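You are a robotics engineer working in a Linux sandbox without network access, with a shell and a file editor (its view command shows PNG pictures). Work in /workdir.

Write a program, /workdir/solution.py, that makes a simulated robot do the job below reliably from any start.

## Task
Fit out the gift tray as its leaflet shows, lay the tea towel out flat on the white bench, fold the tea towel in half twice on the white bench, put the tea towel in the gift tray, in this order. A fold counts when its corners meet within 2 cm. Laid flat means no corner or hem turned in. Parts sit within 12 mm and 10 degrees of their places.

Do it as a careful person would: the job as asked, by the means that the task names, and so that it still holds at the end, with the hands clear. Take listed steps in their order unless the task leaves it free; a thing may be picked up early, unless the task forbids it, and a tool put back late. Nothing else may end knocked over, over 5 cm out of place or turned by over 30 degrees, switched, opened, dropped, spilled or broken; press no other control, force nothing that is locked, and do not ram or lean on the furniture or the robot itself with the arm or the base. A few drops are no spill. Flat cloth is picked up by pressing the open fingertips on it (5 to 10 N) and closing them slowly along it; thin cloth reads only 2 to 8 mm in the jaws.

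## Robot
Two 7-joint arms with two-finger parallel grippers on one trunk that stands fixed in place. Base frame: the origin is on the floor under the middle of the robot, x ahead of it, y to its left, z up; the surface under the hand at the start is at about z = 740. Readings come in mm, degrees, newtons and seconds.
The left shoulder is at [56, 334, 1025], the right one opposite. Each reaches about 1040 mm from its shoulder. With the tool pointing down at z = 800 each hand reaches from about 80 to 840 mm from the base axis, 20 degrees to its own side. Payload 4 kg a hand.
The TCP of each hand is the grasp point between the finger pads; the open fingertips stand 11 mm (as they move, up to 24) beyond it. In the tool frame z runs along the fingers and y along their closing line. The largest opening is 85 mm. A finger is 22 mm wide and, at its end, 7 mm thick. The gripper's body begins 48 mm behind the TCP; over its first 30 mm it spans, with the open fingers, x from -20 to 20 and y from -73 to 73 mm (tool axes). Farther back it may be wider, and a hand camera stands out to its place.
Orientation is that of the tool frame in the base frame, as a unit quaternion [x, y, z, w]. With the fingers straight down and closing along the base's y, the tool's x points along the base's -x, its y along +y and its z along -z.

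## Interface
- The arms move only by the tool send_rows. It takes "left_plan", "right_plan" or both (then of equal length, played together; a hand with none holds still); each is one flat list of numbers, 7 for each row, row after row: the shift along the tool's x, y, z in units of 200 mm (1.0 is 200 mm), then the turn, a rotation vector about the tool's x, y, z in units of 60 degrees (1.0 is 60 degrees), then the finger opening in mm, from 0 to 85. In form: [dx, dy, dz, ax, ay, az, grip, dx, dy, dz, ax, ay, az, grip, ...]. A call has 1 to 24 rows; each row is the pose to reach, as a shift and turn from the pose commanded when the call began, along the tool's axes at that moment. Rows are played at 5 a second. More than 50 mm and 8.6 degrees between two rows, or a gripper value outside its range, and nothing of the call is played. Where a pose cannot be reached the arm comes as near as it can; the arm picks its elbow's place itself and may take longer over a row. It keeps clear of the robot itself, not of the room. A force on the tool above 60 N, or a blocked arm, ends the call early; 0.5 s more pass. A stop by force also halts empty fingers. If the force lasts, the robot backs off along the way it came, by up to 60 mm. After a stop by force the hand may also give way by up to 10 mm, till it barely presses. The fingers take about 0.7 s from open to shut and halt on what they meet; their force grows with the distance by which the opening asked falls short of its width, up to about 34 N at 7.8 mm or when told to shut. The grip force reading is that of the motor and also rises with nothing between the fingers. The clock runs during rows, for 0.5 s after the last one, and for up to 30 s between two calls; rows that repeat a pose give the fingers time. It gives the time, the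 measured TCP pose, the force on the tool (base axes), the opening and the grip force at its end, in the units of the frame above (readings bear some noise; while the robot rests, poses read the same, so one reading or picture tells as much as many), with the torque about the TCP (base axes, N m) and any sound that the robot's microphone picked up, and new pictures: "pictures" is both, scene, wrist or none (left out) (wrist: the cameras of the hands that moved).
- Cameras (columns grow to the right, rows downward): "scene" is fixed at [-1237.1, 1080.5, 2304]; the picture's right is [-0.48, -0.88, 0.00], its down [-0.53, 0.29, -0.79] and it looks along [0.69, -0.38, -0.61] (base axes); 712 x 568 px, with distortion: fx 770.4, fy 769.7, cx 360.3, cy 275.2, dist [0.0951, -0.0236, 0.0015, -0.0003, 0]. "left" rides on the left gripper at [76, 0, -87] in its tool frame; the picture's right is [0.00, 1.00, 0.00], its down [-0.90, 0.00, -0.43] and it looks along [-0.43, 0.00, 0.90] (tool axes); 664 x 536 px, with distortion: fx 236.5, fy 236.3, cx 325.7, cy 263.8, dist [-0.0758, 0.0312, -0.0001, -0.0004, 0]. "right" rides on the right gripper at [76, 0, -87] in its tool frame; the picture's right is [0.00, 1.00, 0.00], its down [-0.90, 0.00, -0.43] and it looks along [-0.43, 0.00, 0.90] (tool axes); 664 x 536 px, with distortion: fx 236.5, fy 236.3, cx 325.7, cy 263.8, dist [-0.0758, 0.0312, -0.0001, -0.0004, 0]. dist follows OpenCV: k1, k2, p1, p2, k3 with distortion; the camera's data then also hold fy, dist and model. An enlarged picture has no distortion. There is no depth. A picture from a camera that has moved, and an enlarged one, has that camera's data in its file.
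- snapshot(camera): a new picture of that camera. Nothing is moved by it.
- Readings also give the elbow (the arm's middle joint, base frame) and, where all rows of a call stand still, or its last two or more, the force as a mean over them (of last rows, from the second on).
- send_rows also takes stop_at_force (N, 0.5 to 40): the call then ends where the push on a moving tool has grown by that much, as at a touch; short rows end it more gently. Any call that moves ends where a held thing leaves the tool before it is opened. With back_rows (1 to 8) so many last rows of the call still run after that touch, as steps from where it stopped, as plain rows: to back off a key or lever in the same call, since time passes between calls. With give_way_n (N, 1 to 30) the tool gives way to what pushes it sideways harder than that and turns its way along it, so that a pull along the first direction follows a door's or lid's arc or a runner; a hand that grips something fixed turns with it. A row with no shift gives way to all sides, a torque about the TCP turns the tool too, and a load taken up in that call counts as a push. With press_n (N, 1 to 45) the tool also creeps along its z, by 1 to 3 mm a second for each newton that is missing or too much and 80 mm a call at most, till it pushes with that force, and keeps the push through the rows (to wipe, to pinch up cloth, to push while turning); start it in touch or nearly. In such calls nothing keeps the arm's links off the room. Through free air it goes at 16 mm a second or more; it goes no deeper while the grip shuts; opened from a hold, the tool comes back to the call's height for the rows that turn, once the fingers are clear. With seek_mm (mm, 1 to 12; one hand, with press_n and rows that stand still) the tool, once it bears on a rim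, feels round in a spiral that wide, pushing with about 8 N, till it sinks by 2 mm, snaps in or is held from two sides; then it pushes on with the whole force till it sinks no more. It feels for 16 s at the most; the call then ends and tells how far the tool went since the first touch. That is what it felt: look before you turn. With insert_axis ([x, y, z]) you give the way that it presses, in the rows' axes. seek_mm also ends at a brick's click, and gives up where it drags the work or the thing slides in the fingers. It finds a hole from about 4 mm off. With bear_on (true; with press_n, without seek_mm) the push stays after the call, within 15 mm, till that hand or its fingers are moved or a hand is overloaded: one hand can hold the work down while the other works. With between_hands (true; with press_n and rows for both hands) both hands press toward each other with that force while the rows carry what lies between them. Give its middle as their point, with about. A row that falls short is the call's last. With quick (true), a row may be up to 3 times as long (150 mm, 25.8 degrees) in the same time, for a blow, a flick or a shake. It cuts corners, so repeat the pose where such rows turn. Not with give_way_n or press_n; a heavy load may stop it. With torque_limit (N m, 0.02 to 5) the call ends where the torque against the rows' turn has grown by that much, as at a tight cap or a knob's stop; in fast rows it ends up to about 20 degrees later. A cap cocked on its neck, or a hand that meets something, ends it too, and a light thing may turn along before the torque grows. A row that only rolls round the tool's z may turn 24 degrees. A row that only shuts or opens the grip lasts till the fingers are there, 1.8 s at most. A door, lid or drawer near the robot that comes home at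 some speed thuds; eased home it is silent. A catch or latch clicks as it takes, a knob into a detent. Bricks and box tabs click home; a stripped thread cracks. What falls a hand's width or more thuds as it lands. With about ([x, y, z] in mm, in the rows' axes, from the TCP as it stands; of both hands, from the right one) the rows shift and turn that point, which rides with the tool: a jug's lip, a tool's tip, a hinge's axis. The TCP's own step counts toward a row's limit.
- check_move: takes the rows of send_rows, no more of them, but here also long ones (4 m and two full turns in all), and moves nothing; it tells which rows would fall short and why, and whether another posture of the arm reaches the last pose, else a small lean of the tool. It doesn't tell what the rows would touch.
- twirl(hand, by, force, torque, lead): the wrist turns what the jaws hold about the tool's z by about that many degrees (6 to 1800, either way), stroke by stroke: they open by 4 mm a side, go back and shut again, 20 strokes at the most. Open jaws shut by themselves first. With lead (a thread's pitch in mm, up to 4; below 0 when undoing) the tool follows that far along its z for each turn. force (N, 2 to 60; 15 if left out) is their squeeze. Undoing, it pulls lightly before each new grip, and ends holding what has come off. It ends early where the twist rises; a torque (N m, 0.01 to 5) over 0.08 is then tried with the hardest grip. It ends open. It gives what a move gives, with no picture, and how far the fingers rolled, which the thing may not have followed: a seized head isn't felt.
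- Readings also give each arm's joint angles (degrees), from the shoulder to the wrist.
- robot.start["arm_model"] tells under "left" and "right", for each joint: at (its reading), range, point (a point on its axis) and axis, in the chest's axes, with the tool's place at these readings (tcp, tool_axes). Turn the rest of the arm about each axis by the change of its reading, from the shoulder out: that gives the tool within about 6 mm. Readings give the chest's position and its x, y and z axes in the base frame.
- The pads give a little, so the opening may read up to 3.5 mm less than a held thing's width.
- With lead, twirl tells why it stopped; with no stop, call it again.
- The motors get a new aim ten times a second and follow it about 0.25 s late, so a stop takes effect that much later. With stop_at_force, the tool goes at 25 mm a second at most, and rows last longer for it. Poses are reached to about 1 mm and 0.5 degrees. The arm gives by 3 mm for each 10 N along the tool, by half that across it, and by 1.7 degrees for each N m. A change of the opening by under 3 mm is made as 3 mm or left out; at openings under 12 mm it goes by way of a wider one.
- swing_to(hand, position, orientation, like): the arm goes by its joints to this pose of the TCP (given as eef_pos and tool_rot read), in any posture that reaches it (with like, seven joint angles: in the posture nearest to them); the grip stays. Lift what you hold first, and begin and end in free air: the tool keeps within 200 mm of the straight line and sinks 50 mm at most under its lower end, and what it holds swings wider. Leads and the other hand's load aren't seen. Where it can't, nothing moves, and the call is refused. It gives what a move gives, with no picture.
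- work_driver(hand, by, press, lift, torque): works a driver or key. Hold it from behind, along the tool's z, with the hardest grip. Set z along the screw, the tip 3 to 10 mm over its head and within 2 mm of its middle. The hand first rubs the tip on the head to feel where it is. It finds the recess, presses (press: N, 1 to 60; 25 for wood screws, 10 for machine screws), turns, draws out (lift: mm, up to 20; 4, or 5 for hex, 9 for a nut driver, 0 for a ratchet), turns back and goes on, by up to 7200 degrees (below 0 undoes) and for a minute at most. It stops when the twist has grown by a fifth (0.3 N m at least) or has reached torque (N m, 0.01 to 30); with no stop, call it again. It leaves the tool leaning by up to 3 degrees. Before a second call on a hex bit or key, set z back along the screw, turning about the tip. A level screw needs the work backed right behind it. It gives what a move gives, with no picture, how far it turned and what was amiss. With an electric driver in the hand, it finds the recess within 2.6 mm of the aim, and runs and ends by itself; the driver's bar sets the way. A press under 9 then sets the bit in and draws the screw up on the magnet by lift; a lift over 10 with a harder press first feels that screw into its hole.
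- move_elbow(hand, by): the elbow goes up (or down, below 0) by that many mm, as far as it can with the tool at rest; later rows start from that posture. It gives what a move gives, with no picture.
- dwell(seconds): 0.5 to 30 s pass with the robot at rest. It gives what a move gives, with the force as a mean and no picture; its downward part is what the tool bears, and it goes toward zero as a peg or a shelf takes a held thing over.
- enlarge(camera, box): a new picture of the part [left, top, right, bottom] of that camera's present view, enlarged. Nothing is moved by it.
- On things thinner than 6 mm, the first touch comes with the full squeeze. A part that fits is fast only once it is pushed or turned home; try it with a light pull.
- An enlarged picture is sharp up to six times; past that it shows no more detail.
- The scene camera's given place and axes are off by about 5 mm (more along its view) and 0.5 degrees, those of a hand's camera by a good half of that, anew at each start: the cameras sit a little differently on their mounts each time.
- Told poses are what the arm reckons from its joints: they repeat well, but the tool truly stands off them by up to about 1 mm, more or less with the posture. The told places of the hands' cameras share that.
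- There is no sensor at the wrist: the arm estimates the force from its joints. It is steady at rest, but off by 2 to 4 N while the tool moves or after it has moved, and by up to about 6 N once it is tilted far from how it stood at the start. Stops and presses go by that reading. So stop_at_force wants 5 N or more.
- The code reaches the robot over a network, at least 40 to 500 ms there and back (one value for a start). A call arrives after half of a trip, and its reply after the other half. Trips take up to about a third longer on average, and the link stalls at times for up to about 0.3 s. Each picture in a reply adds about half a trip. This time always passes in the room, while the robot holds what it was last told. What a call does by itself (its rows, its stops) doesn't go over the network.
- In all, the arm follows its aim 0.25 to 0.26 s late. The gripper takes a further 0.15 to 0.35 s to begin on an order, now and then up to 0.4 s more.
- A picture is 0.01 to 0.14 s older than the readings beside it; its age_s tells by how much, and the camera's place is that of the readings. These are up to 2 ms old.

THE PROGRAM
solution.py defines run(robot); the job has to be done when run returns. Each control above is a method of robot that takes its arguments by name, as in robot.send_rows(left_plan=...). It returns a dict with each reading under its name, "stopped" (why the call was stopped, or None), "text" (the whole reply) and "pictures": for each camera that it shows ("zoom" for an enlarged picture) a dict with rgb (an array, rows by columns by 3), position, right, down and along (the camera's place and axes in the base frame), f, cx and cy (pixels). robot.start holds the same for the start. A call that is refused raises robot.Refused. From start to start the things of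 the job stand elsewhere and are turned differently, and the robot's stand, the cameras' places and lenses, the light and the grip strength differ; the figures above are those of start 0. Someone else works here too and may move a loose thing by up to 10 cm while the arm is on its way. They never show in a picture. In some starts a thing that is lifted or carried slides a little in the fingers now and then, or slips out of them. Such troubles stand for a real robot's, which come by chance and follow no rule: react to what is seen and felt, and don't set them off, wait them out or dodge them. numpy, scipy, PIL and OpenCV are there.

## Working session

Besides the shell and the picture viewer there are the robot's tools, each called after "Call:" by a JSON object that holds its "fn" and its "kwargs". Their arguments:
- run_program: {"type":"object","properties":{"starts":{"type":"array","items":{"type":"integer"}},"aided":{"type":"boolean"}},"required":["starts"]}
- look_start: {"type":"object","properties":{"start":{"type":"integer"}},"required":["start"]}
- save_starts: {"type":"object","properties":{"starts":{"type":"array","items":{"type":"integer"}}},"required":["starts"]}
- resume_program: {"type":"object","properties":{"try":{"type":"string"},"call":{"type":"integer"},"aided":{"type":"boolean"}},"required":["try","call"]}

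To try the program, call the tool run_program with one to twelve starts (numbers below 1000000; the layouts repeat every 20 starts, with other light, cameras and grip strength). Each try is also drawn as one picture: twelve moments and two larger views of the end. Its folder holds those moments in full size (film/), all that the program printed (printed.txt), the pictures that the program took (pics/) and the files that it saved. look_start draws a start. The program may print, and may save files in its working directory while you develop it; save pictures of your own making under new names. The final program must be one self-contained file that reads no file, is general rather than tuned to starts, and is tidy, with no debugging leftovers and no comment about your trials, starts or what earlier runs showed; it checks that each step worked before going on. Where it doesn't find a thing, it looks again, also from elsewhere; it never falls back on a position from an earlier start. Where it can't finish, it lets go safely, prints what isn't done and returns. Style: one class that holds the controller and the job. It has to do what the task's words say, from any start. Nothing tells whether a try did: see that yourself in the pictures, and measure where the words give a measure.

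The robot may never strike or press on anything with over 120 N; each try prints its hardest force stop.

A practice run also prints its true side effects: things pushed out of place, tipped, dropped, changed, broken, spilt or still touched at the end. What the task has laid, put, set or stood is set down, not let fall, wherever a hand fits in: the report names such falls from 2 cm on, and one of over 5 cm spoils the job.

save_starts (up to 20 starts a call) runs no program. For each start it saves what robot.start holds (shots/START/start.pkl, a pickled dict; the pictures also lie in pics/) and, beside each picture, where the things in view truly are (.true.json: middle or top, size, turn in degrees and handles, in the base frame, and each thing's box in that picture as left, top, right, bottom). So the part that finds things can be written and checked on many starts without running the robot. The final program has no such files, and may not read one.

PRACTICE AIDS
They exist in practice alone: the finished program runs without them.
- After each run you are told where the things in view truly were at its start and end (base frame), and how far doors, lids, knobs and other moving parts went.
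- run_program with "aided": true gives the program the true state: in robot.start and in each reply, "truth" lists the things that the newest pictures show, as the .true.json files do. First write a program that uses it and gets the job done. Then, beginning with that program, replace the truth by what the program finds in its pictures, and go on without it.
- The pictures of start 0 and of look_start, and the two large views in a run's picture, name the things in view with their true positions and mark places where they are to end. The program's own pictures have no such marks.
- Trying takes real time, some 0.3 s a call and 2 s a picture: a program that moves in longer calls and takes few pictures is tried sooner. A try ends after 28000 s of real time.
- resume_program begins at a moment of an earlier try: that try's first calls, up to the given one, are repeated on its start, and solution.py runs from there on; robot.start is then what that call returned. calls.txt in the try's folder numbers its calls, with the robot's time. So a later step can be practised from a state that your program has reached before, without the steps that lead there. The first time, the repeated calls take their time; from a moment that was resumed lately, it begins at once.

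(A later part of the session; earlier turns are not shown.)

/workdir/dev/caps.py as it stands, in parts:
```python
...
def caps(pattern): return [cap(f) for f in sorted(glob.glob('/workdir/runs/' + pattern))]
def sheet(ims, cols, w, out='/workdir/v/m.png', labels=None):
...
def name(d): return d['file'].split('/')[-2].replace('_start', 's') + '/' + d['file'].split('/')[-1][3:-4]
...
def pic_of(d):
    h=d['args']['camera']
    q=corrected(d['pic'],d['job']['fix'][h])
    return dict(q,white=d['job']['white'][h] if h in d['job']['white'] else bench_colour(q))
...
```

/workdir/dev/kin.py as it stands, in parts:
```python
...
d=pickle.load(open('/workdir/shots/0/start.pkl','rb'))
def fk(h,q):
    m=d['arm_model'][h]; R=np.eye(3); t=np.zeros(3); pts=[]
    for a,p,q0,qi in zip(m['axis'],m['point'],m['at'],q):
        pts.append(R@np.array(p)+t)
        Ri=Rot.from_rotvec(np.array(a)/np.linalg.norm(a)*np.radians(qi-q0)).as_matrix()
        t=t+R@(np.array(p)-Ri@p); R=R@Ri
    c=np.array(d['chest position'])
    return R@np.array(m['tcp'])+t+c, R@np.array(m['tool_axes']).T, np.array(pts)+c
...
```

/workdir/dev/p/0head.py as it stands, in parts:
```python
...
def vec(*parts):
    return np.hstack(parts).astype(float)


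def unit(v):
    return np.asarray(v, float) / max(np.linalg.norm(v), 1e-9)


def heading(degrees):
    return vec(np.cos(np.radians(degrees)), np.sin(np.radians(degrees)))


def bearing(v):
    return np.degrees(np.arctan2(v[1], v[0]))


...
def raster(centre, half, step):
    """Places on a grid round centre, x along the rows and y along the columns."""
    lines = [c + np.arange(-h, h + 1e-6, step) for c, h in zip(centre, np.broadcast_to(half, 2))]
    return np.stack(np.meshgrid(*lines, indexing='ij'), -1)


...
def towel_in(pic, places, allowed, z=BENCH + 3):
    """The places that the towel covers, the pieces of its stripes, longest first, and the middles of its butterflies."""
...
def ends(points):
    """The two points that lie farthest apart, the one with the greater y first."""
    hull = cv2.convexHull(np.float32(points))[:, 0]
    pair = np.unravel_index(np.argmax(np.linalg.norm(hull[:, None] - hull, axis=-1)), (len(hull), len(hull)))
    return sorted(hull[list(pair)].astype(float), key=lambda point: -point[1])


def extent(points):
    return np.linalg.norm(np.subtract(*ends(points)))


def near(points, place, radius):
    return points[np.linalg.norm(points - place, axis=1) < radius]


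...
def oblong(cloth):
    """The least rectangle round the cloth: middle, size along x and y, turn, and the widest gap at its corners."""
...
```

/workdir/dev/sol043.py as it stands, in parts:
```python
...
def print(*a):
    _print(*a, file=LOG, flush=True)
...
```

```bash
cd /workdir; sed -n '1,/^END/p' runs/052_start68/log.txt | cut -c1-170; ls runs/052_start68 | head -40 | tr '\n' ' '; for d in runs/052_start*; do echo -n "$d: "; sed -n '1,/^END/p' $d/log.txt | grep -cE 'left the tool'; done
```

```text
      [div [430 -60 847] y-90 t1]
      [div [430 -59 796] y-90 t1]
      [div [430 -58 784] y-90 t1]
      [div [429 -58 768] y-90 t0]
      [div [430 -58 765] y-90 t0]
      [pink [483 -26 843] y-91 t1]
      [pink [484 -25 819] y-91 t0]
      [pink [485 -26 779] y-90 t0]
      [pink [506 -23 779] y-91 t1]
      [pink [506 -24 765] y-90 t0]
BOX pink True
      [blue [414 134 847] y90 t0]
      [blue [389 -26 848] y90 t0]
      [blue [390 -26 815] y90 t0]
      [blue [390 -32 765] y90 t0]
   #66 stopped: in row 2 (left hand): the held thing left the tool
TRAY STUCK the blue box wasn't found
END bench t236 230 8 468.0
calls.txt cap001_searchtray.pkl cap002_survey.pkl cap003_survey.pkl cap004_survey.pkl cap005_survey.pkl cap006_survey.pkl cap007_survey.pkl cap008_survey.pkl cap009_finddivider.pkl cap010_finddivider.pkl cap011_fitindivider.pkl cap012_viewtray.pkl cap013_findbox.pkl cap014_measurebox.pkl cap015_fitinbox.pkl cap016_viewtray.pkl cap017_findbox.pkl cap018_measurebox.pkl cap019_fitinbox.pkl cap020_viewtray.pkl cap021_findbox.pkl cap022_findbox.pkl cap023_measurebox.pkl cap024_measurebox.pkl cap025_measurebox.pkl cap026_findbox.pkl cap027_findbox.pkl cap028_findbox.pkl cap029_measurebox.pkl cap030_measurebox.pkl cap031_measurebox.pkl cap032_viewtray.pkl cap033_measurebench.pkl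 cap034_look.pkl cap035_lowestpoint.pkl cap036_lowestpoint.pkl cap037_lowestpoint.pkl cap038_lowestpoint.pkl cap039_lowestpoint.pkl runs/052_start60: 0
runs/052_start61: 1
runs/052_start63: 0
runs/052_start64: 0
runs/052_start66: 0
runs/052_start68: 1
runs/052_start69: 0
runs/052_start71: 0
runs/052_start72: 0
runs/052_start76: 0
runs/052_start77: 2
runs/052_start79: 0
```

```bash
cd /workdir; sed -n '/^END/,$p' runs/052_start76/log.txt | sed -n '1,22p' | cut -c1-150; echo; sed -n '/^END/,$p' runs/052_start64/log.txt | grep -A42 STOWED | head -44 | cut -c1-150; echo; sed -n '/^END/,$p' runs/052_start60/log.txt | grep -B12 '#568 short' | cut -c1-150; sed -n 140,152p runs/052_start76/calls.txt | cut -c1-200
```

```text
END bench t197 230 104 486.0
#97 t199 lookl [202,242] a-12 ['148/280']  m2 | 0.23 [[264,290,1],[191,167,1],[383,173,96],[328,322,1]] [143,185,71,214,192,206]
      [leaflet [673 363 873] y-88 t0]
#101   pinch l [331,105] y208 l0 z3 w2.0>1.6
#111 t241  low l z1450 err [1,-4,0] [-10,8,-424]
#114   grab L409 w1.6
#126 t274  low r z1499 err [-1,3,3] [44,32,-468]
#129   grab L458 w1.6
#138 t310  low l z1524 err [8,8,2] [-7,-89,-491]
#141   grab L483 w1.6
      stretch 473 -> 498
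   #151 short right [ 347.  198. 1002.] for [ 371.  226. 1046.] [  88.   68.  108.   59.   97. -114. -176.]
   refused swing_to it found no way there; nothing moved
   #153 short right [ 348.  197. 1003.] for [ 371.  226. 1046.] [  88.   70.  113.   59.   92. -118. -175.]
      swing False r[88,70,113,59,92,-118,-175]
#154 t343 lookr [247,396] a-3 ['285/143']  m7 | 0.56 [[25,27,6],[238,375,4],[60,553,65],[263,202,1]] [408,410,295,259,530,174]
   #156 short right [352. 201. 995.] for [461. 317. 773.] [  87.   72.  115.   60.   90. -117. -175.]
#156 t346 !! the hands don't get at the tea towel
#168 t384 lookl [169,166] a34 []  m3 | 0.17 [[140,175,1],[238,182,17],[209,240,31],[215,172,2]] [99,74,75,66,99,29]
#172   pinch l [119,180] y206 l0 z2 w8.0>6.8
#191 t432  low l z1269 err [21,1,12] [57,-12,-218]
#194   grab L218 w1.2

STOWED t509 [22, 2, 29, 5, 27, 7] halves [-3,4] [-1,0] sides [-2,4] [0,0] [[113,60,1],[110,64,23],[110,64,28],[111,64,30]] 776.0
#240   pinch l [197,-148] y270 l0 z3 w2.4>2.4
   #241 short left [ 428.  -89. 1183.] for [ 429.  -88. 1222.] [ 47.  41.  -7.  20.   6. 118. -50.]
#248 t547 lookl [136,172] a20 []  m0 | 0.14 [[263,173,3],[188,243,1],[200,307,1],[209,199,8]] [102,108,60,65,148,49]
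#252   pinch l [143,231] y218 l0 z5 w8.7>4.8
#274 t594  low l z1210 err [17,17,6] [37,1,-155]
   #277 stopped: in row 14 (right hand): the held thing left the tool
#277   grab L157 w0.3
#277 t608 !! opposite corners of the tea towel weren't found
#285 t626 lookl [163,181] a14 []  m2 | 0.17 [[121,257,2],[201,213,4],[249,129,1],[164,188,1]] [91,103,81,96,181,44]
#289   pinch l [172,148] y76 l0 z2 w6.9>5.1
#308 t671  low l z1308 err [46,39,12] [-7,33,-269]
   #311 stopped: in row 14 (right hand): the held thing left the tool
#311   grab L257 w0.0
#311 t685 !! opposite corners of the tea towel weren't found
#319 t702 lookl [134,168] a40 []  m0 | 0.12 [[113,242,1],[182,290,1],[186,247,7],[131,261,23]] [84,58,34,43,73,62]
#323   pinch l [191,290] y233 l0 z1 w8.1>3.9
#342 t748  low l z1271 err [-4,5,2] [29,9,-246]
   #345 stopped: in row 14 (right hand): the held thing left the tool
#345   grab L236 w0.0
#345 t762 !! opposite corners of the tea towel weren't found
#353 t779 lookl [139,198] a40 []  m2 | 0.15 [[198,249,2],[201,238,46],[136,175,5],[146,260,1]] [45,85,53,99,96,74]
#357   pinch l [125,308] y155 l0 z0 w8.4>3.6
#370 t817  low l z1421 err [11,15,-1] [18,-94,-395]
#373   grab L393 w3.3
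   refused swing_to it found no way there; nothing moved
      swing True r[70,19,44,38,150,-53,-79]
#382 t851  low r z1525 err [8,2,0] [17,24,-482]
#385   grab L472 w2.1
      stretch 463 -> 496
   #396 short right [ 358.  167. 1012.] for [ 380.  196. 1049.] [  88.   68.  112.   62.   98. -117. -175.]
#398 t900 lookr [244,509] a-2 ['410/18']  m10 | 0.53 [[278,373,7],[48,39,16],[222,204,5],[62,547,80]] [405,385,286,240,178,512]
#402   pinch r [57,77] y327 l0 z-1 w3.3>2.7
#408   pinch l [243,353] y144 l0 z-2 w7.5>3.3
      LAY -1
      stretch 327 -> 336
#420 t955 lookl [236,423] a0 ['427/2', '340/88'] n[95,76] m10 | 0.77 [[48,425,15],[54,53,13],[236,25,5],[231,456,8]] [372,431,185,184,442,440]
#424   pinch l [211,411] y179 l0 z-1 w3.6>3.3 r [219,70] y180 l0 z-1 w3.3>3.3
      LAY 1
      stretch 335 -> 336
#436 t998 lookl [309,433] a-1 ['411/17', '426/8'] n[21,-8] m15 | 0.96 [[45,474,1],[26,53,1],[338,40,1],[332,460,4]] [421,420,287,312,523,509]
      STROKE smooth l[318,442]+[8,15] r[320,54]+[0,-12]
#443 t1014 lookl [309,428] a-2 ['427/1', '425/7'] n[7,-4] m15 | 0.98 [[47,471,1],[26,54,1],[337,32,1],[349,462,6]] [417,430,302,311,526,520]
--

STOWED t1251 [15, 19, 19, 18, 5, 16] halves [-12,-15] [-3,15] sides [4,-16] [13,14] [[110,65,13],[113,50,17],[109,66,8],[97,51,12]] 765.0
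#505   pinch l [175,-159] y266 l0 z2 w2.0>2.0
   #506 short left [ 409. -107. 1177.] for [ 409. -107. 1222.] [ 51.  42.  -3.  20.   3. 118. -52.]
#513 t1284 lookl [159,205] a2 []  m3 | 0.18 [[177,213,2],[214,121,2],[198,155,1],[135,220,7]] [99,90,42,37,61,126]
#517   pinch l [234,216] y207 l0 z-0 w2.8>1.6
#530 t1329  low l z1419 err [0,14,-1] [55,31,-367]
#533   grab L365 w1.6
#542 t1360  low r z1524 err [4,-2,3] [-2,-56,-471]
#545   grab L456 w2.0
#554 t1398  low l z1525 err [11,2,0] [37,-58,-478]
#557   grab L472 w2.0
      stretch 461 -> 494
   #568 short right [ 361.  162. 1013.] for [ 381.  189. 1049.] [  87.   68.  112.   62.   98. -117. -176.]
140 316.7 s send_rows
141 321.5 s send_rows
142 324.9 s send_rows
143 326.0 s send_rows
144 327.1 s send_rows
145 328.9 s send_rows
146 330.0 s send_rows
147 333.7 s send_rows
148 334.8 s send_rows
149 336.6 s send_rows
150 338.1 s send_rows
151 341.4 s send_rows
152 342.6 s move_elbow
```

```bash
cd /workdir/dev; cat fake.py kin.py | cut -c1-220; python3 - <<'E'
from caps import *
D=caps('052_start68/cap0[12]*'); D=[d for d in D if int(d['file'].split('cap')[-1][:3]) in (19,20,21,22,23,24,29)]
sheet([d['pic']['rgb'] for d in D],4,450,labels=[name(d) for d in D])
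E
```

```text
"""Ideal robot that follows rows; reports poses that the arm model finds hard."""
import sys,pickle,os,numpy as np
from caps import *
START=pickle.load(open('/workdir/shots/0/start.pkl','rb'))
class Fake:
    class Refused(Exception): pass
    def __init__(s):
        s.start=dict(START); s.r={k:v for k,v in START.items()}; s.r['stopped']=None; s.r['pictures']={}; s.r['t']=0; s.bad={}; s.truth=[]
        s.r['right_elbow']=[0,0,2000]; s.r['left_joint angles']=s.r['right_joint angles']=[0,20,0,0,0,0,0]
    def where(s):
        f=sys._getframe(2); n=[]
        while f: n.append((f.f_code.co_name,f.f_lineno)); f=f.f_back
        n=[a for a in n if a[0] not in ('call','play','move','go','hold','traced','<module>','<listcomp>','<dictcomp>','draw_pair','press','pinch','release','nip','stroke','st1','pl','bear','carry_line','where')]
        return '%s:%d'%n[0]
    def send_rows(s,**k):
        for h in HANDS:
            if h+'_plan' not in k: continue
            rows=np.reshape(k[h+'_plan'],(-1,7)); at=vec(s.r[h+'_eef_pos']); R=Rotation.from_quat(s.r[h+'_tool_rot']).as_matrix(); pa,pR=at,R; q=3 if k.get('quick') else 1
            assert len(rows)<=24
            for r in rows:
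                a,A=at+R@r[:3]*200,R@turned(r[3:6]*60)
                assert np.linalg.norm(a-pa)<=50*q and np.degrees(Rotation.from_matrix(pR.T@A).magnitude())<=8.6*q and 0<=r[6]<=85,(s.where(),a-pa,r[6]); pa,pR=a,A
                v,tw=strain(h,a,A,704),twist(h,a,A)
                if v>15 or abs(tw)>150 or a[2]<745: key=(s.where(),h[0]); s.bad[key]=max(s.bad.get(key,(0,)),(int(v),int(tw),a.astype(int).tolist()))
            s.r[h+'_eef_pos'],s.r[h+'_tool_rot'],s.r[h+'_grip_width']=a,Rotation.from_matrix(A).as_quat(),max(r[6],2.5)
        s.r['t']+=len(rows)/5+0.8
        return dict(s.r)
    def swing_to(s,hand,position,orientation,like=None): s.r[hand+'_eef_pos'],s.r[hand+'_tool_rot']=position,orientation; return dict(s.r)
    def dwell(s,seconds): s.r['t']+=seconds; return dict(s.r)
    def move_elbow(s,**k): return dict(s.r)
    def snapshot(s,camera): return dict(s.r,truth=[dict(t) for t in s.truth],pictures={})
    def enlarge(s,camera,box): return s.snapshot(camera)
def rect(j,c,size,a=0):
    g=raster((0,0),np.array(size)/2,2).reshape(-1,2); return j.spot(*c)[:2]+g[:,:1]*heading(a)+g[:,1:]*heading(a+90)
def flat(j,c,a=0,l=433): return rect(j,c,(313,l),a),[rect(j,np.array(c)+k*138.5*heading(a),(6,l),a) for k in (-1,1)]
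LAYOUTS=((380,-130,340),(380,20,370),(430,-130,330),(430,-30,340),(480,-80,400),(480,20,345))
def load():
    os.chdir('/tmp'); G={}; exec(open('/workdir/solution.py').read(),G); G['print']=lambda *a:None; return G
import numpy as np, pickle
from scipy.spatial.transform import Rotation as Rot
from scipy.optimize import least_squares
d=pickle.load(open('/workdir/shots/0/start.pkl','rb'))
def fk(h,q):
    m=d['arm_model'][h]; R=np.eye(3); t=np.zeros(3); pts=[]
    for a,p,q0,qi in zip(m['axis'],m['point'],m['at'],q):
        pts.append(R@np.array(p)+t)
        Ri=Rot.from_rotvec(np.array(a)/np.linalg.norm(a)*np.radians(qi-q0)).as_matrix()
        t=t+R@(np.array(p)-Ri@p); R=R@Ri
    c=np.array(d['chest position'])
    return R@np.array(m['tcp'])+t+c, R@np.array(m['tool_axes']).T, np.array(pts)+c
if __name__=='__main__':
    np.set_printoptions(precision=2,suppress=True)
    for h in ('left','right'):
        for q in ([0,20,0,90,0,70,0],[0,20,0,90,0,70,90],[30,20,0,90,0,70,90],[0,0,0,2,0,0,0]):
            p,R,pts=fk(h,q); print(h,q,p,'x',R[:,0],'z',R[:,2]); 
        print(pts)
    print(fk('right',[-33.5, 36.1, -91.1, 117.9, 34.0, 21.6, 175.4])[2])
```

View /workdir/v/m.png

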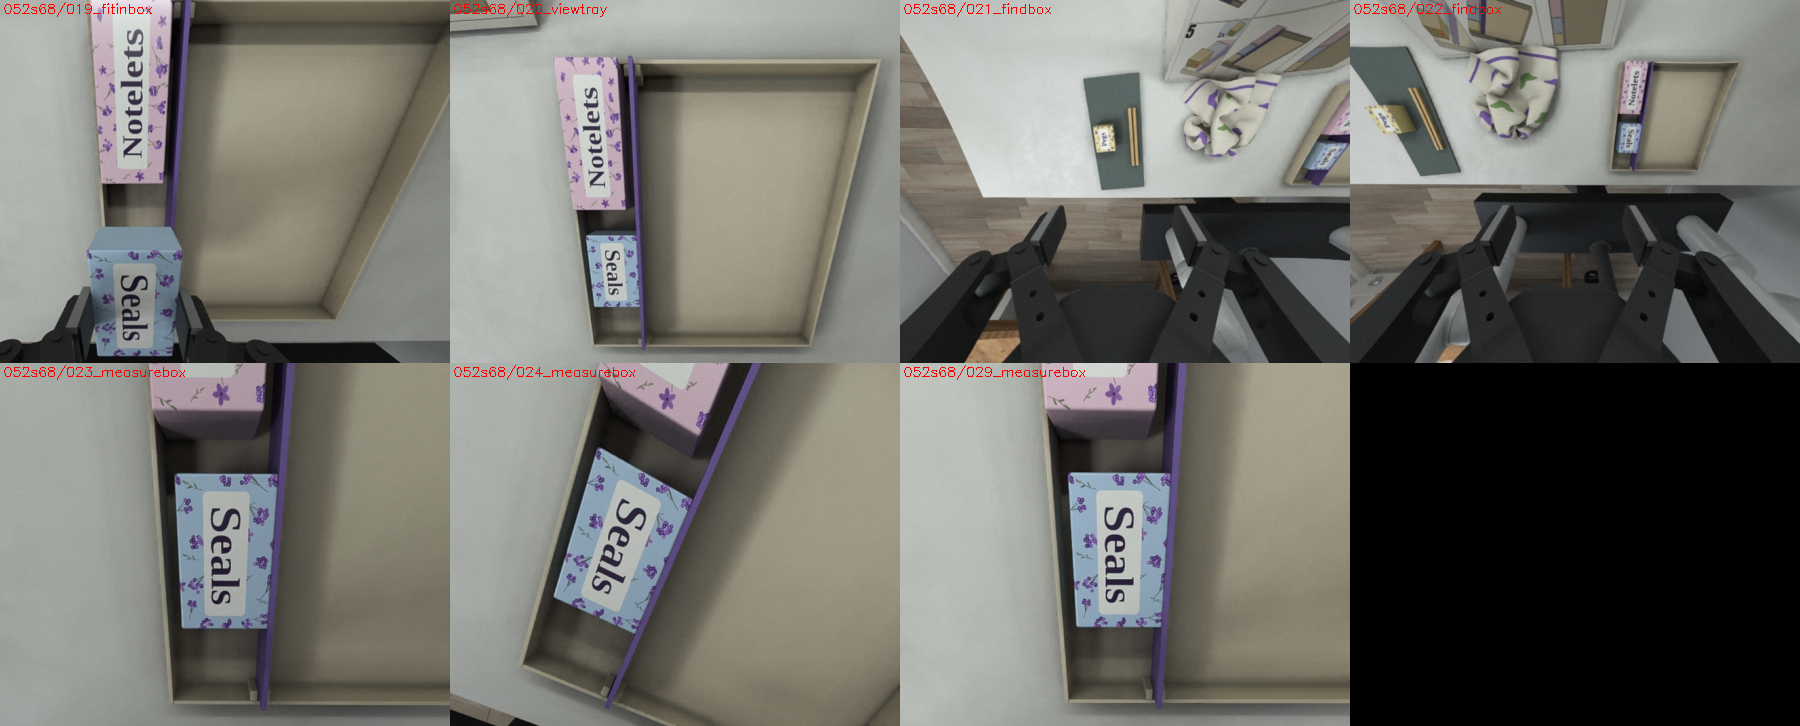

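```bash
cd /workdir; for d in runs/0{2,3,4,5}*_start*; do f=$d/log.txt; [ -f $f ] || continue; if grep -q '\[div' $f; then n=$(sed -n '1,/^END/p' $f | grep -c 'left the tool'); echo "${d#runs/} slips=$n $(sed -n '1,/^END/p' $f | grep -E 'STUCK|False$' | grep -vE 'take|seated' | tr '\n' ' ' | cut -c1-90)"; fi; done > /tmp/l.txt; wc -l /tmp/l.txt; grep -v 'slips=0 $' /tmp/l.txt; for r in 043 046 047 048 052; do for d in runs/${r}_start*; do sed -n '1,/^END/p' $d/log.txt | grep -A2 -B1 'left the tool' | grep -E '^ +\[' | tr -s ' ' | tr '\n' ' ' | sed "s|^|${d#runs/}|;s|$|\n|"; done; done | cut -c1-330
```

```text
90 /tmp/l.txt
036_start11 slips=1 #36 t70 carry (855 55.0 102.5) -> False STUCK the pink box wasn't found 
036_start13 slips=0 STUCK the pink box wasn't found 
036_start14 slips=0 STUCK the pink box isn't in its place 
036_start6 slips=0 STUCK the pink box isn't in its place 
036_start7 slips=0 STUCK the pink box isn't in its place 
036_start8 slips=0 STUCK the blue box wasn't found 
037_start27 slips=0 STUCK the gift tray wasn't found 
037_start31 slips=1 #19 t42 carry (850 0 70.0) -> False STUCK the divider wasn't found standing 
037_start34 slips=0 #146 t249 fit_in_box (yellow) -> False 
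037_start39 slips=1 #36 t81 carry (855 55.0 102.5) -> False STUCK the pink box wasn't found 
039_start42 slips=0 STUCK the yellow box wasn't found 
039_start44 slips=0 STUCK the yellow box wasn't found 
039_start57 slips=1 STUCK the divider wasn't found standing 
040_start16 slips=1 STUCK the yellow box wasn't found 
043_start1 slips=2 
043_start12 slips=0 STUCK the yellow box wasn't found 
043_start4 slips=0 #62 t145 fit_in_box (pink) -> False #265 t500 fit_in_box (blue) -> False #295 t558 fit_in_
043_start5 slips=3 #127 t242 fit_in_box (blue) -> False 
046_start10 slips=2 #103 t213 fit_in_box (blue) -> False STUCK the yellow box wasn't found 
046_start13 slips=1 
046_start14 slips=2 
048_start1 slips=2 STUCK the blue box wasn't found 
048_start13 slips=3 
048_start14 slips=1 
049_start13 slips=2 
051_start0 slips=1 
051_start13 slips=3 
051_start14 slips=1 
051_start3 slips=1 
051_start8 slips=3 
052_start61 slips=1 
052_start68 slips=1 TRAY STUCK the blue box wasn't found 
052_start77 slips=2 
043_start1 [pink [232 636 766] y-3 t6]  [pink [220 688 761] y-3 t0]  [pink [231 689 761] y-3 t0] 
043_start5 [blue [571 646 767] y-172 t0]  [yellow [500 635 772] y-89 t10]  [yellow [497 635 767] y-89 t0]  [blue [461 572 777] y-107 t7]  [yellow [495 630 774] y-88 t15]  [yellow [501 639 767] y-101 t0] 
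046_start10 [blue [543 735 766] y145 t7]  [blue [366 140 844] y89 t1]  [blue [343 73 765] y89 t0] 
046_start13 [pink [345 594 767] y62 t0]  [pink [485 -27 846] y90 t1] 
046_start14 [blue [388 84 761] y-90 t0]  [blue [342 -28 846] y-90 t0]  [yellow [391 533 777] y-103 t0]  [yellow [291 -27 846] y-90 t0] 
048_start1 [pink [249 621 767] y12 t0]  [yellow [325 617 771] y100 t9]  [pink [437 131 838] y90 t1]  [blue [424 422 765] y94 t90] 
048_start13 [div [431 -59 846] y-90 t1]  [div [431 -58 797] y-90 t0]  [pink [343 595 767] y60 t0]  [pink [485 -27 843] y90 t0]  [pink [486 -27 817] y90 t0] 
048_start14 [pink [275 631 767] y-122 t0]  [pink [435 -30 847] y-90 t0]  [pink [436 -27 820] y-90 t1] 
052_start61 [pink [436 38 761] y-90 t0]  [pink [435 -28 848] y-90 t0]  [pink [435 -27 820] y-90 t0] 
052_start68 [blue [390 -32 765] y90 t0] 
052_start77 [pink [366 594 767] y31 t0]  [pink [385 574 772] y43 t6]  [pink [487 -27 846] y90 t4]  [pink [488 -27 820] y90 t4] 
```

```bash
cd /workdir/dev; python3 - <<'E'
from kin import *
np.set_printoptions(precision=0,suppress=True,linewidth=200)
def links(h,q):
    p,R,P=fk(h,q); return dict(sh=P[0],up=(P[1],P[3]),fore=(P[3],P[5]),hand=(P[5],p)),P,p
def dist(a,b):
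    s=np.linspace(0,1,30)[:,None]; return np.linalg.norm((a[0]+s*(a[1]-a[0]))[:,None]-(b[0]+s*(b[1]-b[0])),axis=-1).min()
for l,r in (([-34,38,-63,96,63,92,-43],[74,53,-5,44,-4,52,-74]),([-37,46,-52,99,43,57,-122],[74,64,-12,38,10,78,6]),([-1,9,14,51,-4,105,74],[26,29,-58,41,38,86,27]),([-52,19,-76,48,28,109,53],[25,30,-61,41,40,86,26])):
    L,PL,pl=links('left',l); R,PR,pr=links('right',r)
    print('L',PL[[1,3,5]].tolist() and PL[[1,3,5]].round().tolist(),pl,'\nR',PR[[1,3,5]].round().tolist(),pr)
    print({a+'-'+b:int(dist(L[a],R[b])) for a in ('up','fore','hand') for b in ('up','fore','hand')})
print(d['arm_model']['right']['range'])
E
sed -n '/^END/,$p' ../runs/052_start79/log.txt | grep -B3 -A3 '#204 short left' | cut -c1-200
```

```text
L [[57.0, 335.0, 1025.0], [266.0, 480.0, 1360.0], [496.0, 295.0, 1250.0]] [495. 473. 997.] 
R [[65.0, -331.0, 1025.0], [158.0, -9.0, 1278.0], [219.0, 297.0, 1241.0]] [220. 461. 979.]
{'up-up': 417, 'up-fore': 129, 'up-hand': 85, 'fore-up': 448, 'fore-fore': 191, 'fore-hand': 191, 'hand-up': 455, 'hand-fore': 276, 'hand-hand': 275}
L [[57.0, 334.0, 1025.0], [294.0, 516.0, 1321.0], [519.0, 374.0, 1153.0]] [519. 376. 843.] 
R [[65.0, -331.0, 1025.0], [169.0, 32.0, 1210.0], [209.0, 338.0, 1150.0]] [204. 342. 841.]
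{'up-up': 367, 'up-fore': 89, 'up-hand': 89, 'fore-up': 476, 'fore-fore': 236, 'fore-hand': 236, 'hand-up': 492, 'hand-fore': 312, 'hand-hand': 312}
L [[60.0, 335.0, 1025.0], [127.0, 337.0, 1440.0], [393.0, 394.0, 1598.0]] [ 474.  405. 1300.] 
R [[62.0, -335.0, 1025.0], [243.0, -250.0, 1395.0], [349.0, 1.0, 1552.0]] [ 467.  132. 1298.]
{'up-up': 599, 'up-fore': 418, 'up-hand': 390, 'fore-up': 599, 'fore-fore': 376, 'fore-hand': 345, 'hand-up': 679, 'hand-fore': 398, 'hand-hand': 273}
L [[56.0, 333.0, 1025.0], [133.0, 440.0, 1425.0], [384.0, 390.0, 1607.0]] [ 472.  403. 1311.] 
R [[62.0, -335.0, 1025.0], [250.0, -251.0, 1392.0], [354.0, 0.0, 1550.0]] [ 470.  134. 1296.]
{'up-up': 655, 'up-fore': 507, 'up-hand': 451, 'fore-up': 676, 'fore-fore': 395, 'fore-hand': 371, 'hand-up': 674, 'hand-fore': 394, 'hand-hand': 268}
[[-175.0, 175.0], [-126.0, 126.0], [-175.0, 175.0], [2.0, 145.0], [-175.0, 175.0], [-117.0, 117.0], [-175.0, 175.0]]
#199 t496 lookl [312,430] a0 ['430/0', '427/1'] n[-5,4] m15 | 1.0 [[339,461,1],[340,26,1],[24,26,1],[23,460,3]] [435,434,316,316,537,537]
FLAT t496 foot [ -2.  401.8] 1.0 middle err [[-17,0],[21,1]]
#203   pinch l [322,244] y180 l0 z-1 w2.9>2.9 r [48,245] y179 l0 z-2 w3.5>2.9
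   #204 short left [494. 471. 999.] for [493. 199. 763.] [-34.  38. -63.  96.  63.  92. -43.]
   #204 short right [218. 461. 982.] for [218. 199. 763.] [ 74.  53.  -5.  44.  -4.  52. -74.]
#204 t519 !! the tea towel was lost on the way
#212 t541 lookl [104,309] a-3 []  m2 | 0.2 [[217,379,1],[226,367,4],[196,89,1],[186,93,1]] [15,10,287,279,290,276]
```

```bash
cd /workdir/dev; cat > t52.py <<'E'
import sys
from caps import *
def measures(cloth, stripe, way):
    a,b=sorted(ends(stripe),key=lambda p:-p@way)
    pts=near(stripe,a,70); u=unit(near(stripe,a,20).mean(0)-near(stripe,a,90).mean(0)); n=heading(bearing(u)+90); m=near(stripe,a,30).mean(0)
    n*=-np.sign((cloth.mean(0)-m)@n)
    s,t=(cloth-a)@u,(cloth-m)@n
    band=t[(s>-45)&(s<-8)]; col=s[(t>-30)&(t<8)]
    return np.percentile(band,99.5)-18, 18-np.percentile(band,0.5), np.percentile(col,99.7), -np.percentile(col,0.3)
for d in caps(sys.argv[1]+'_start*/cap*look*')+caps(sys.argv[1]+'_start*/cap*stowed*'):
    t=d['truth']['tea towel']; c=np.array(t['own_corners']); j=d['job']
    if not 0.22<t['lies_open']<0.3 or np.ptp(c[:,:2],axis=0).max()>70 or d['args']['camera']!='left': continue
    q=pic_of(d); tray='stowed' in d['file']
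    if not tray and c[:,0].mean()<d['job']['edge']+230: continue
    P=raster(j['tray']+(0,-32),(131,99),1) if tray else raster((j['edge']+200,j['side']+230),(190,200),1.5)
    cl,st,mk=towel_in(q,P,True,750 if tray else 745)
    if not len(cl): print(name(d),'none'); continue
    m=measures(cl,st[0],vec(1,0)); D=np.linalg.norm(c[:,None,:2]-c[:,:2],axis=-1)
    top=near(st[0],max(ends(st[0]),key=lambda p:p[0]),10).mean(0)+(4,18)
    print(name(d),'hemjut %.0f topw %.0f endjut %.0f len %.0f'%m,'size',oblong(cl)[1].round(),[int(extent(s)) for s in st[:3]],len(mk),'| pairs',int(max(D[0,1],D[2,3],D[0,3],D[1,2])),'all',int(D.max()),(c[:,:2]-top).round().astype(int).tolist())
E
python3 t52.py 052
```

```text
052s61/049_look hemjut 4 topw 161 endjut 0 len 219 size [219. 166.] [221, 31, 27] 3 | pairs 8 all 10 [[2, -2], [-4, 4], [-6, 2], [-2, -6]]
052s63/059_look hemjut 26 topw 147 endjut 0 len 216 size [216. 172.] [216, 80, 42] 3 | pairs 47 all 47 [[-2, 14], [-19, 19], [-15, 33], [-5, -13]]
052s64/041_look hemjut 5 topw 161 endjut 2 len 212 size [217. 165.] [213, 42, 39] 4 | pairs 8 all 12 [[2, -8], [-2, -1], [0, 4], [2, -1]]
052s64/080_look hemjut 3 topw 162 endjut -0 len 216 size [216. 165.] [216, 30, 27] 3 | pairs 24 all 24 [[-8, -5], [-15, -17], [2, 0], [1, -12]]
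052s68/070_look hemjut -2 topw 158 endjut 0 len 217 size [220. 158.] [214, 33, 30] 3 | pairs 34 all 38 [[0, -3], [-14, -2], [-2, -12], [2, -37]]
052s69/064_look hemjut 7 topw 161 endjut 2 len 220 size [222. 166.] [220, 33, 31] 2 | pairs 20 all 20 [[-8, 8], [-1, -11], [1, 0], [-7, 9]]
052s69/092_look hemjut 4 topw 159 endjut 2 len 220 size [220. 165.] [221, 31, 29] 3 | pairs 13 all 20 [[-9, 6], [-18, 10], [-5, 13], [0, 0]]
052s71/052_look hemjut 10 topw 158 endjut 2 len 214 size [221. 168.] [213, 43, 26] 4 | pairs 17 all 17 [[1, 0], [-16, -2], [-9, 9], [1, 0]]
052s71/071_look hemjut 4 topw 160 endjut 2 len 215 size [215. 165.] [211, 29, 24] 3 | pairs 21 all 21 [[-9, -6], [-1, -20], [-1, 1], [6, -19]]
052s72/063_look hemjut -1 topw 164 endjut 19 len 204 size [227. 165.] [201, 35, 29] 4 | pairs 41 all 41 [[25, -32], [22, -27], [16, -23], [-1, 0]]
052s76/061_look hemjut 7 topw 157 endjut 2 len 218 size [218. 163.] [219, 31, 29] 2 | pairs 16 all 16 [[0, 5], [-1, -11], [1, 0], [-5, 5]]
052s77/055_look hemjut 2 topw 161 endjut 1 len 215 size [217. 163.] [216, 31, 30] 3 | pairs 11 all 14 [[-4, -3], [-2, 1], [0, -3], [1, -13]]
052s60/073_stowed hemjut 13 topw 181 endjut 17 len 230 size [252. 192.] [220, 21, 18] 4 | pairs 19 all 19 [[-2, 16], [1, 1], [-3, 17], [-15, 2]]
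052s63/061_stowed hemjut 20 topw 176 endjut 8 len 226 size [254. 192.] [226, 87, 21] 5 | pairs 32 all 34 [[1, 6], [-16, 25], [-9, 23], [-9, -9]]
052s64/043_stowed hemjut -7 topw 198 endjut 4 len 237 size [250. 192.] [218, 19, 19] 5 | pairs 5 all 5 [[0, -10], [-3, -6], [-3, -6], [-2, -6]]
052s64/082_stowed hemjut 20 topw 160 endjut 18 len 234 size [252. 180.] [220, 22, 18] 4 | pairs 20 all 22 [[-9, 0], [-7, -2], [0, 12], [-16, 19]]
052s68/072_stowed hemjut 20 topw 167 endjut 4 len 250 size [253. 190.] [225, 47, 18] 5 | pairs 33 all 33 [[1, -2], [-20, 24], [-8, 21], [-9, 2]]
052s69/066_stowed hemjut -2 topw 193 endjut 3 len 241 size [251. 192.] [231, 19, 14] 6 | pairs 10 all 10 [[-10, -2], [-9, -12], [-4, -3], [-7, -2]]
052s71/054_stowed hemjut 18 topw 172 endjut 4 len 243 size [251. 192.] [229, 36, 20] 4 | pairs 34 all 35 [[-24, 20], [-38, -12], [-15, 11], [-5, 2]]
052s71/073_stowed hemjut 3 topw 187 endjut 21 len 227 size [252. 191.] [216, 27, 19] 5 | pairs 50 all 50 [[-1, -1], [1, -16], [-3, 5], [2, -45]]
052s72/065_stowed hemjut -11 topw 201 endjut 28 len 211 size [251. 192.] [199, 21, 20] 5 | pairs 47 all 49 [[28, -41], [30, -42], [23, -24], [-4, -6]]
052s77/057_stowed hemjut -2 topw 193 endjut 20 len 225 size [251. 191.] [219, 21, 19] 5 | pairs 12 all 12 [[-13, -7], [-6, -4], [-3, -4], [-2, -13]]
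```

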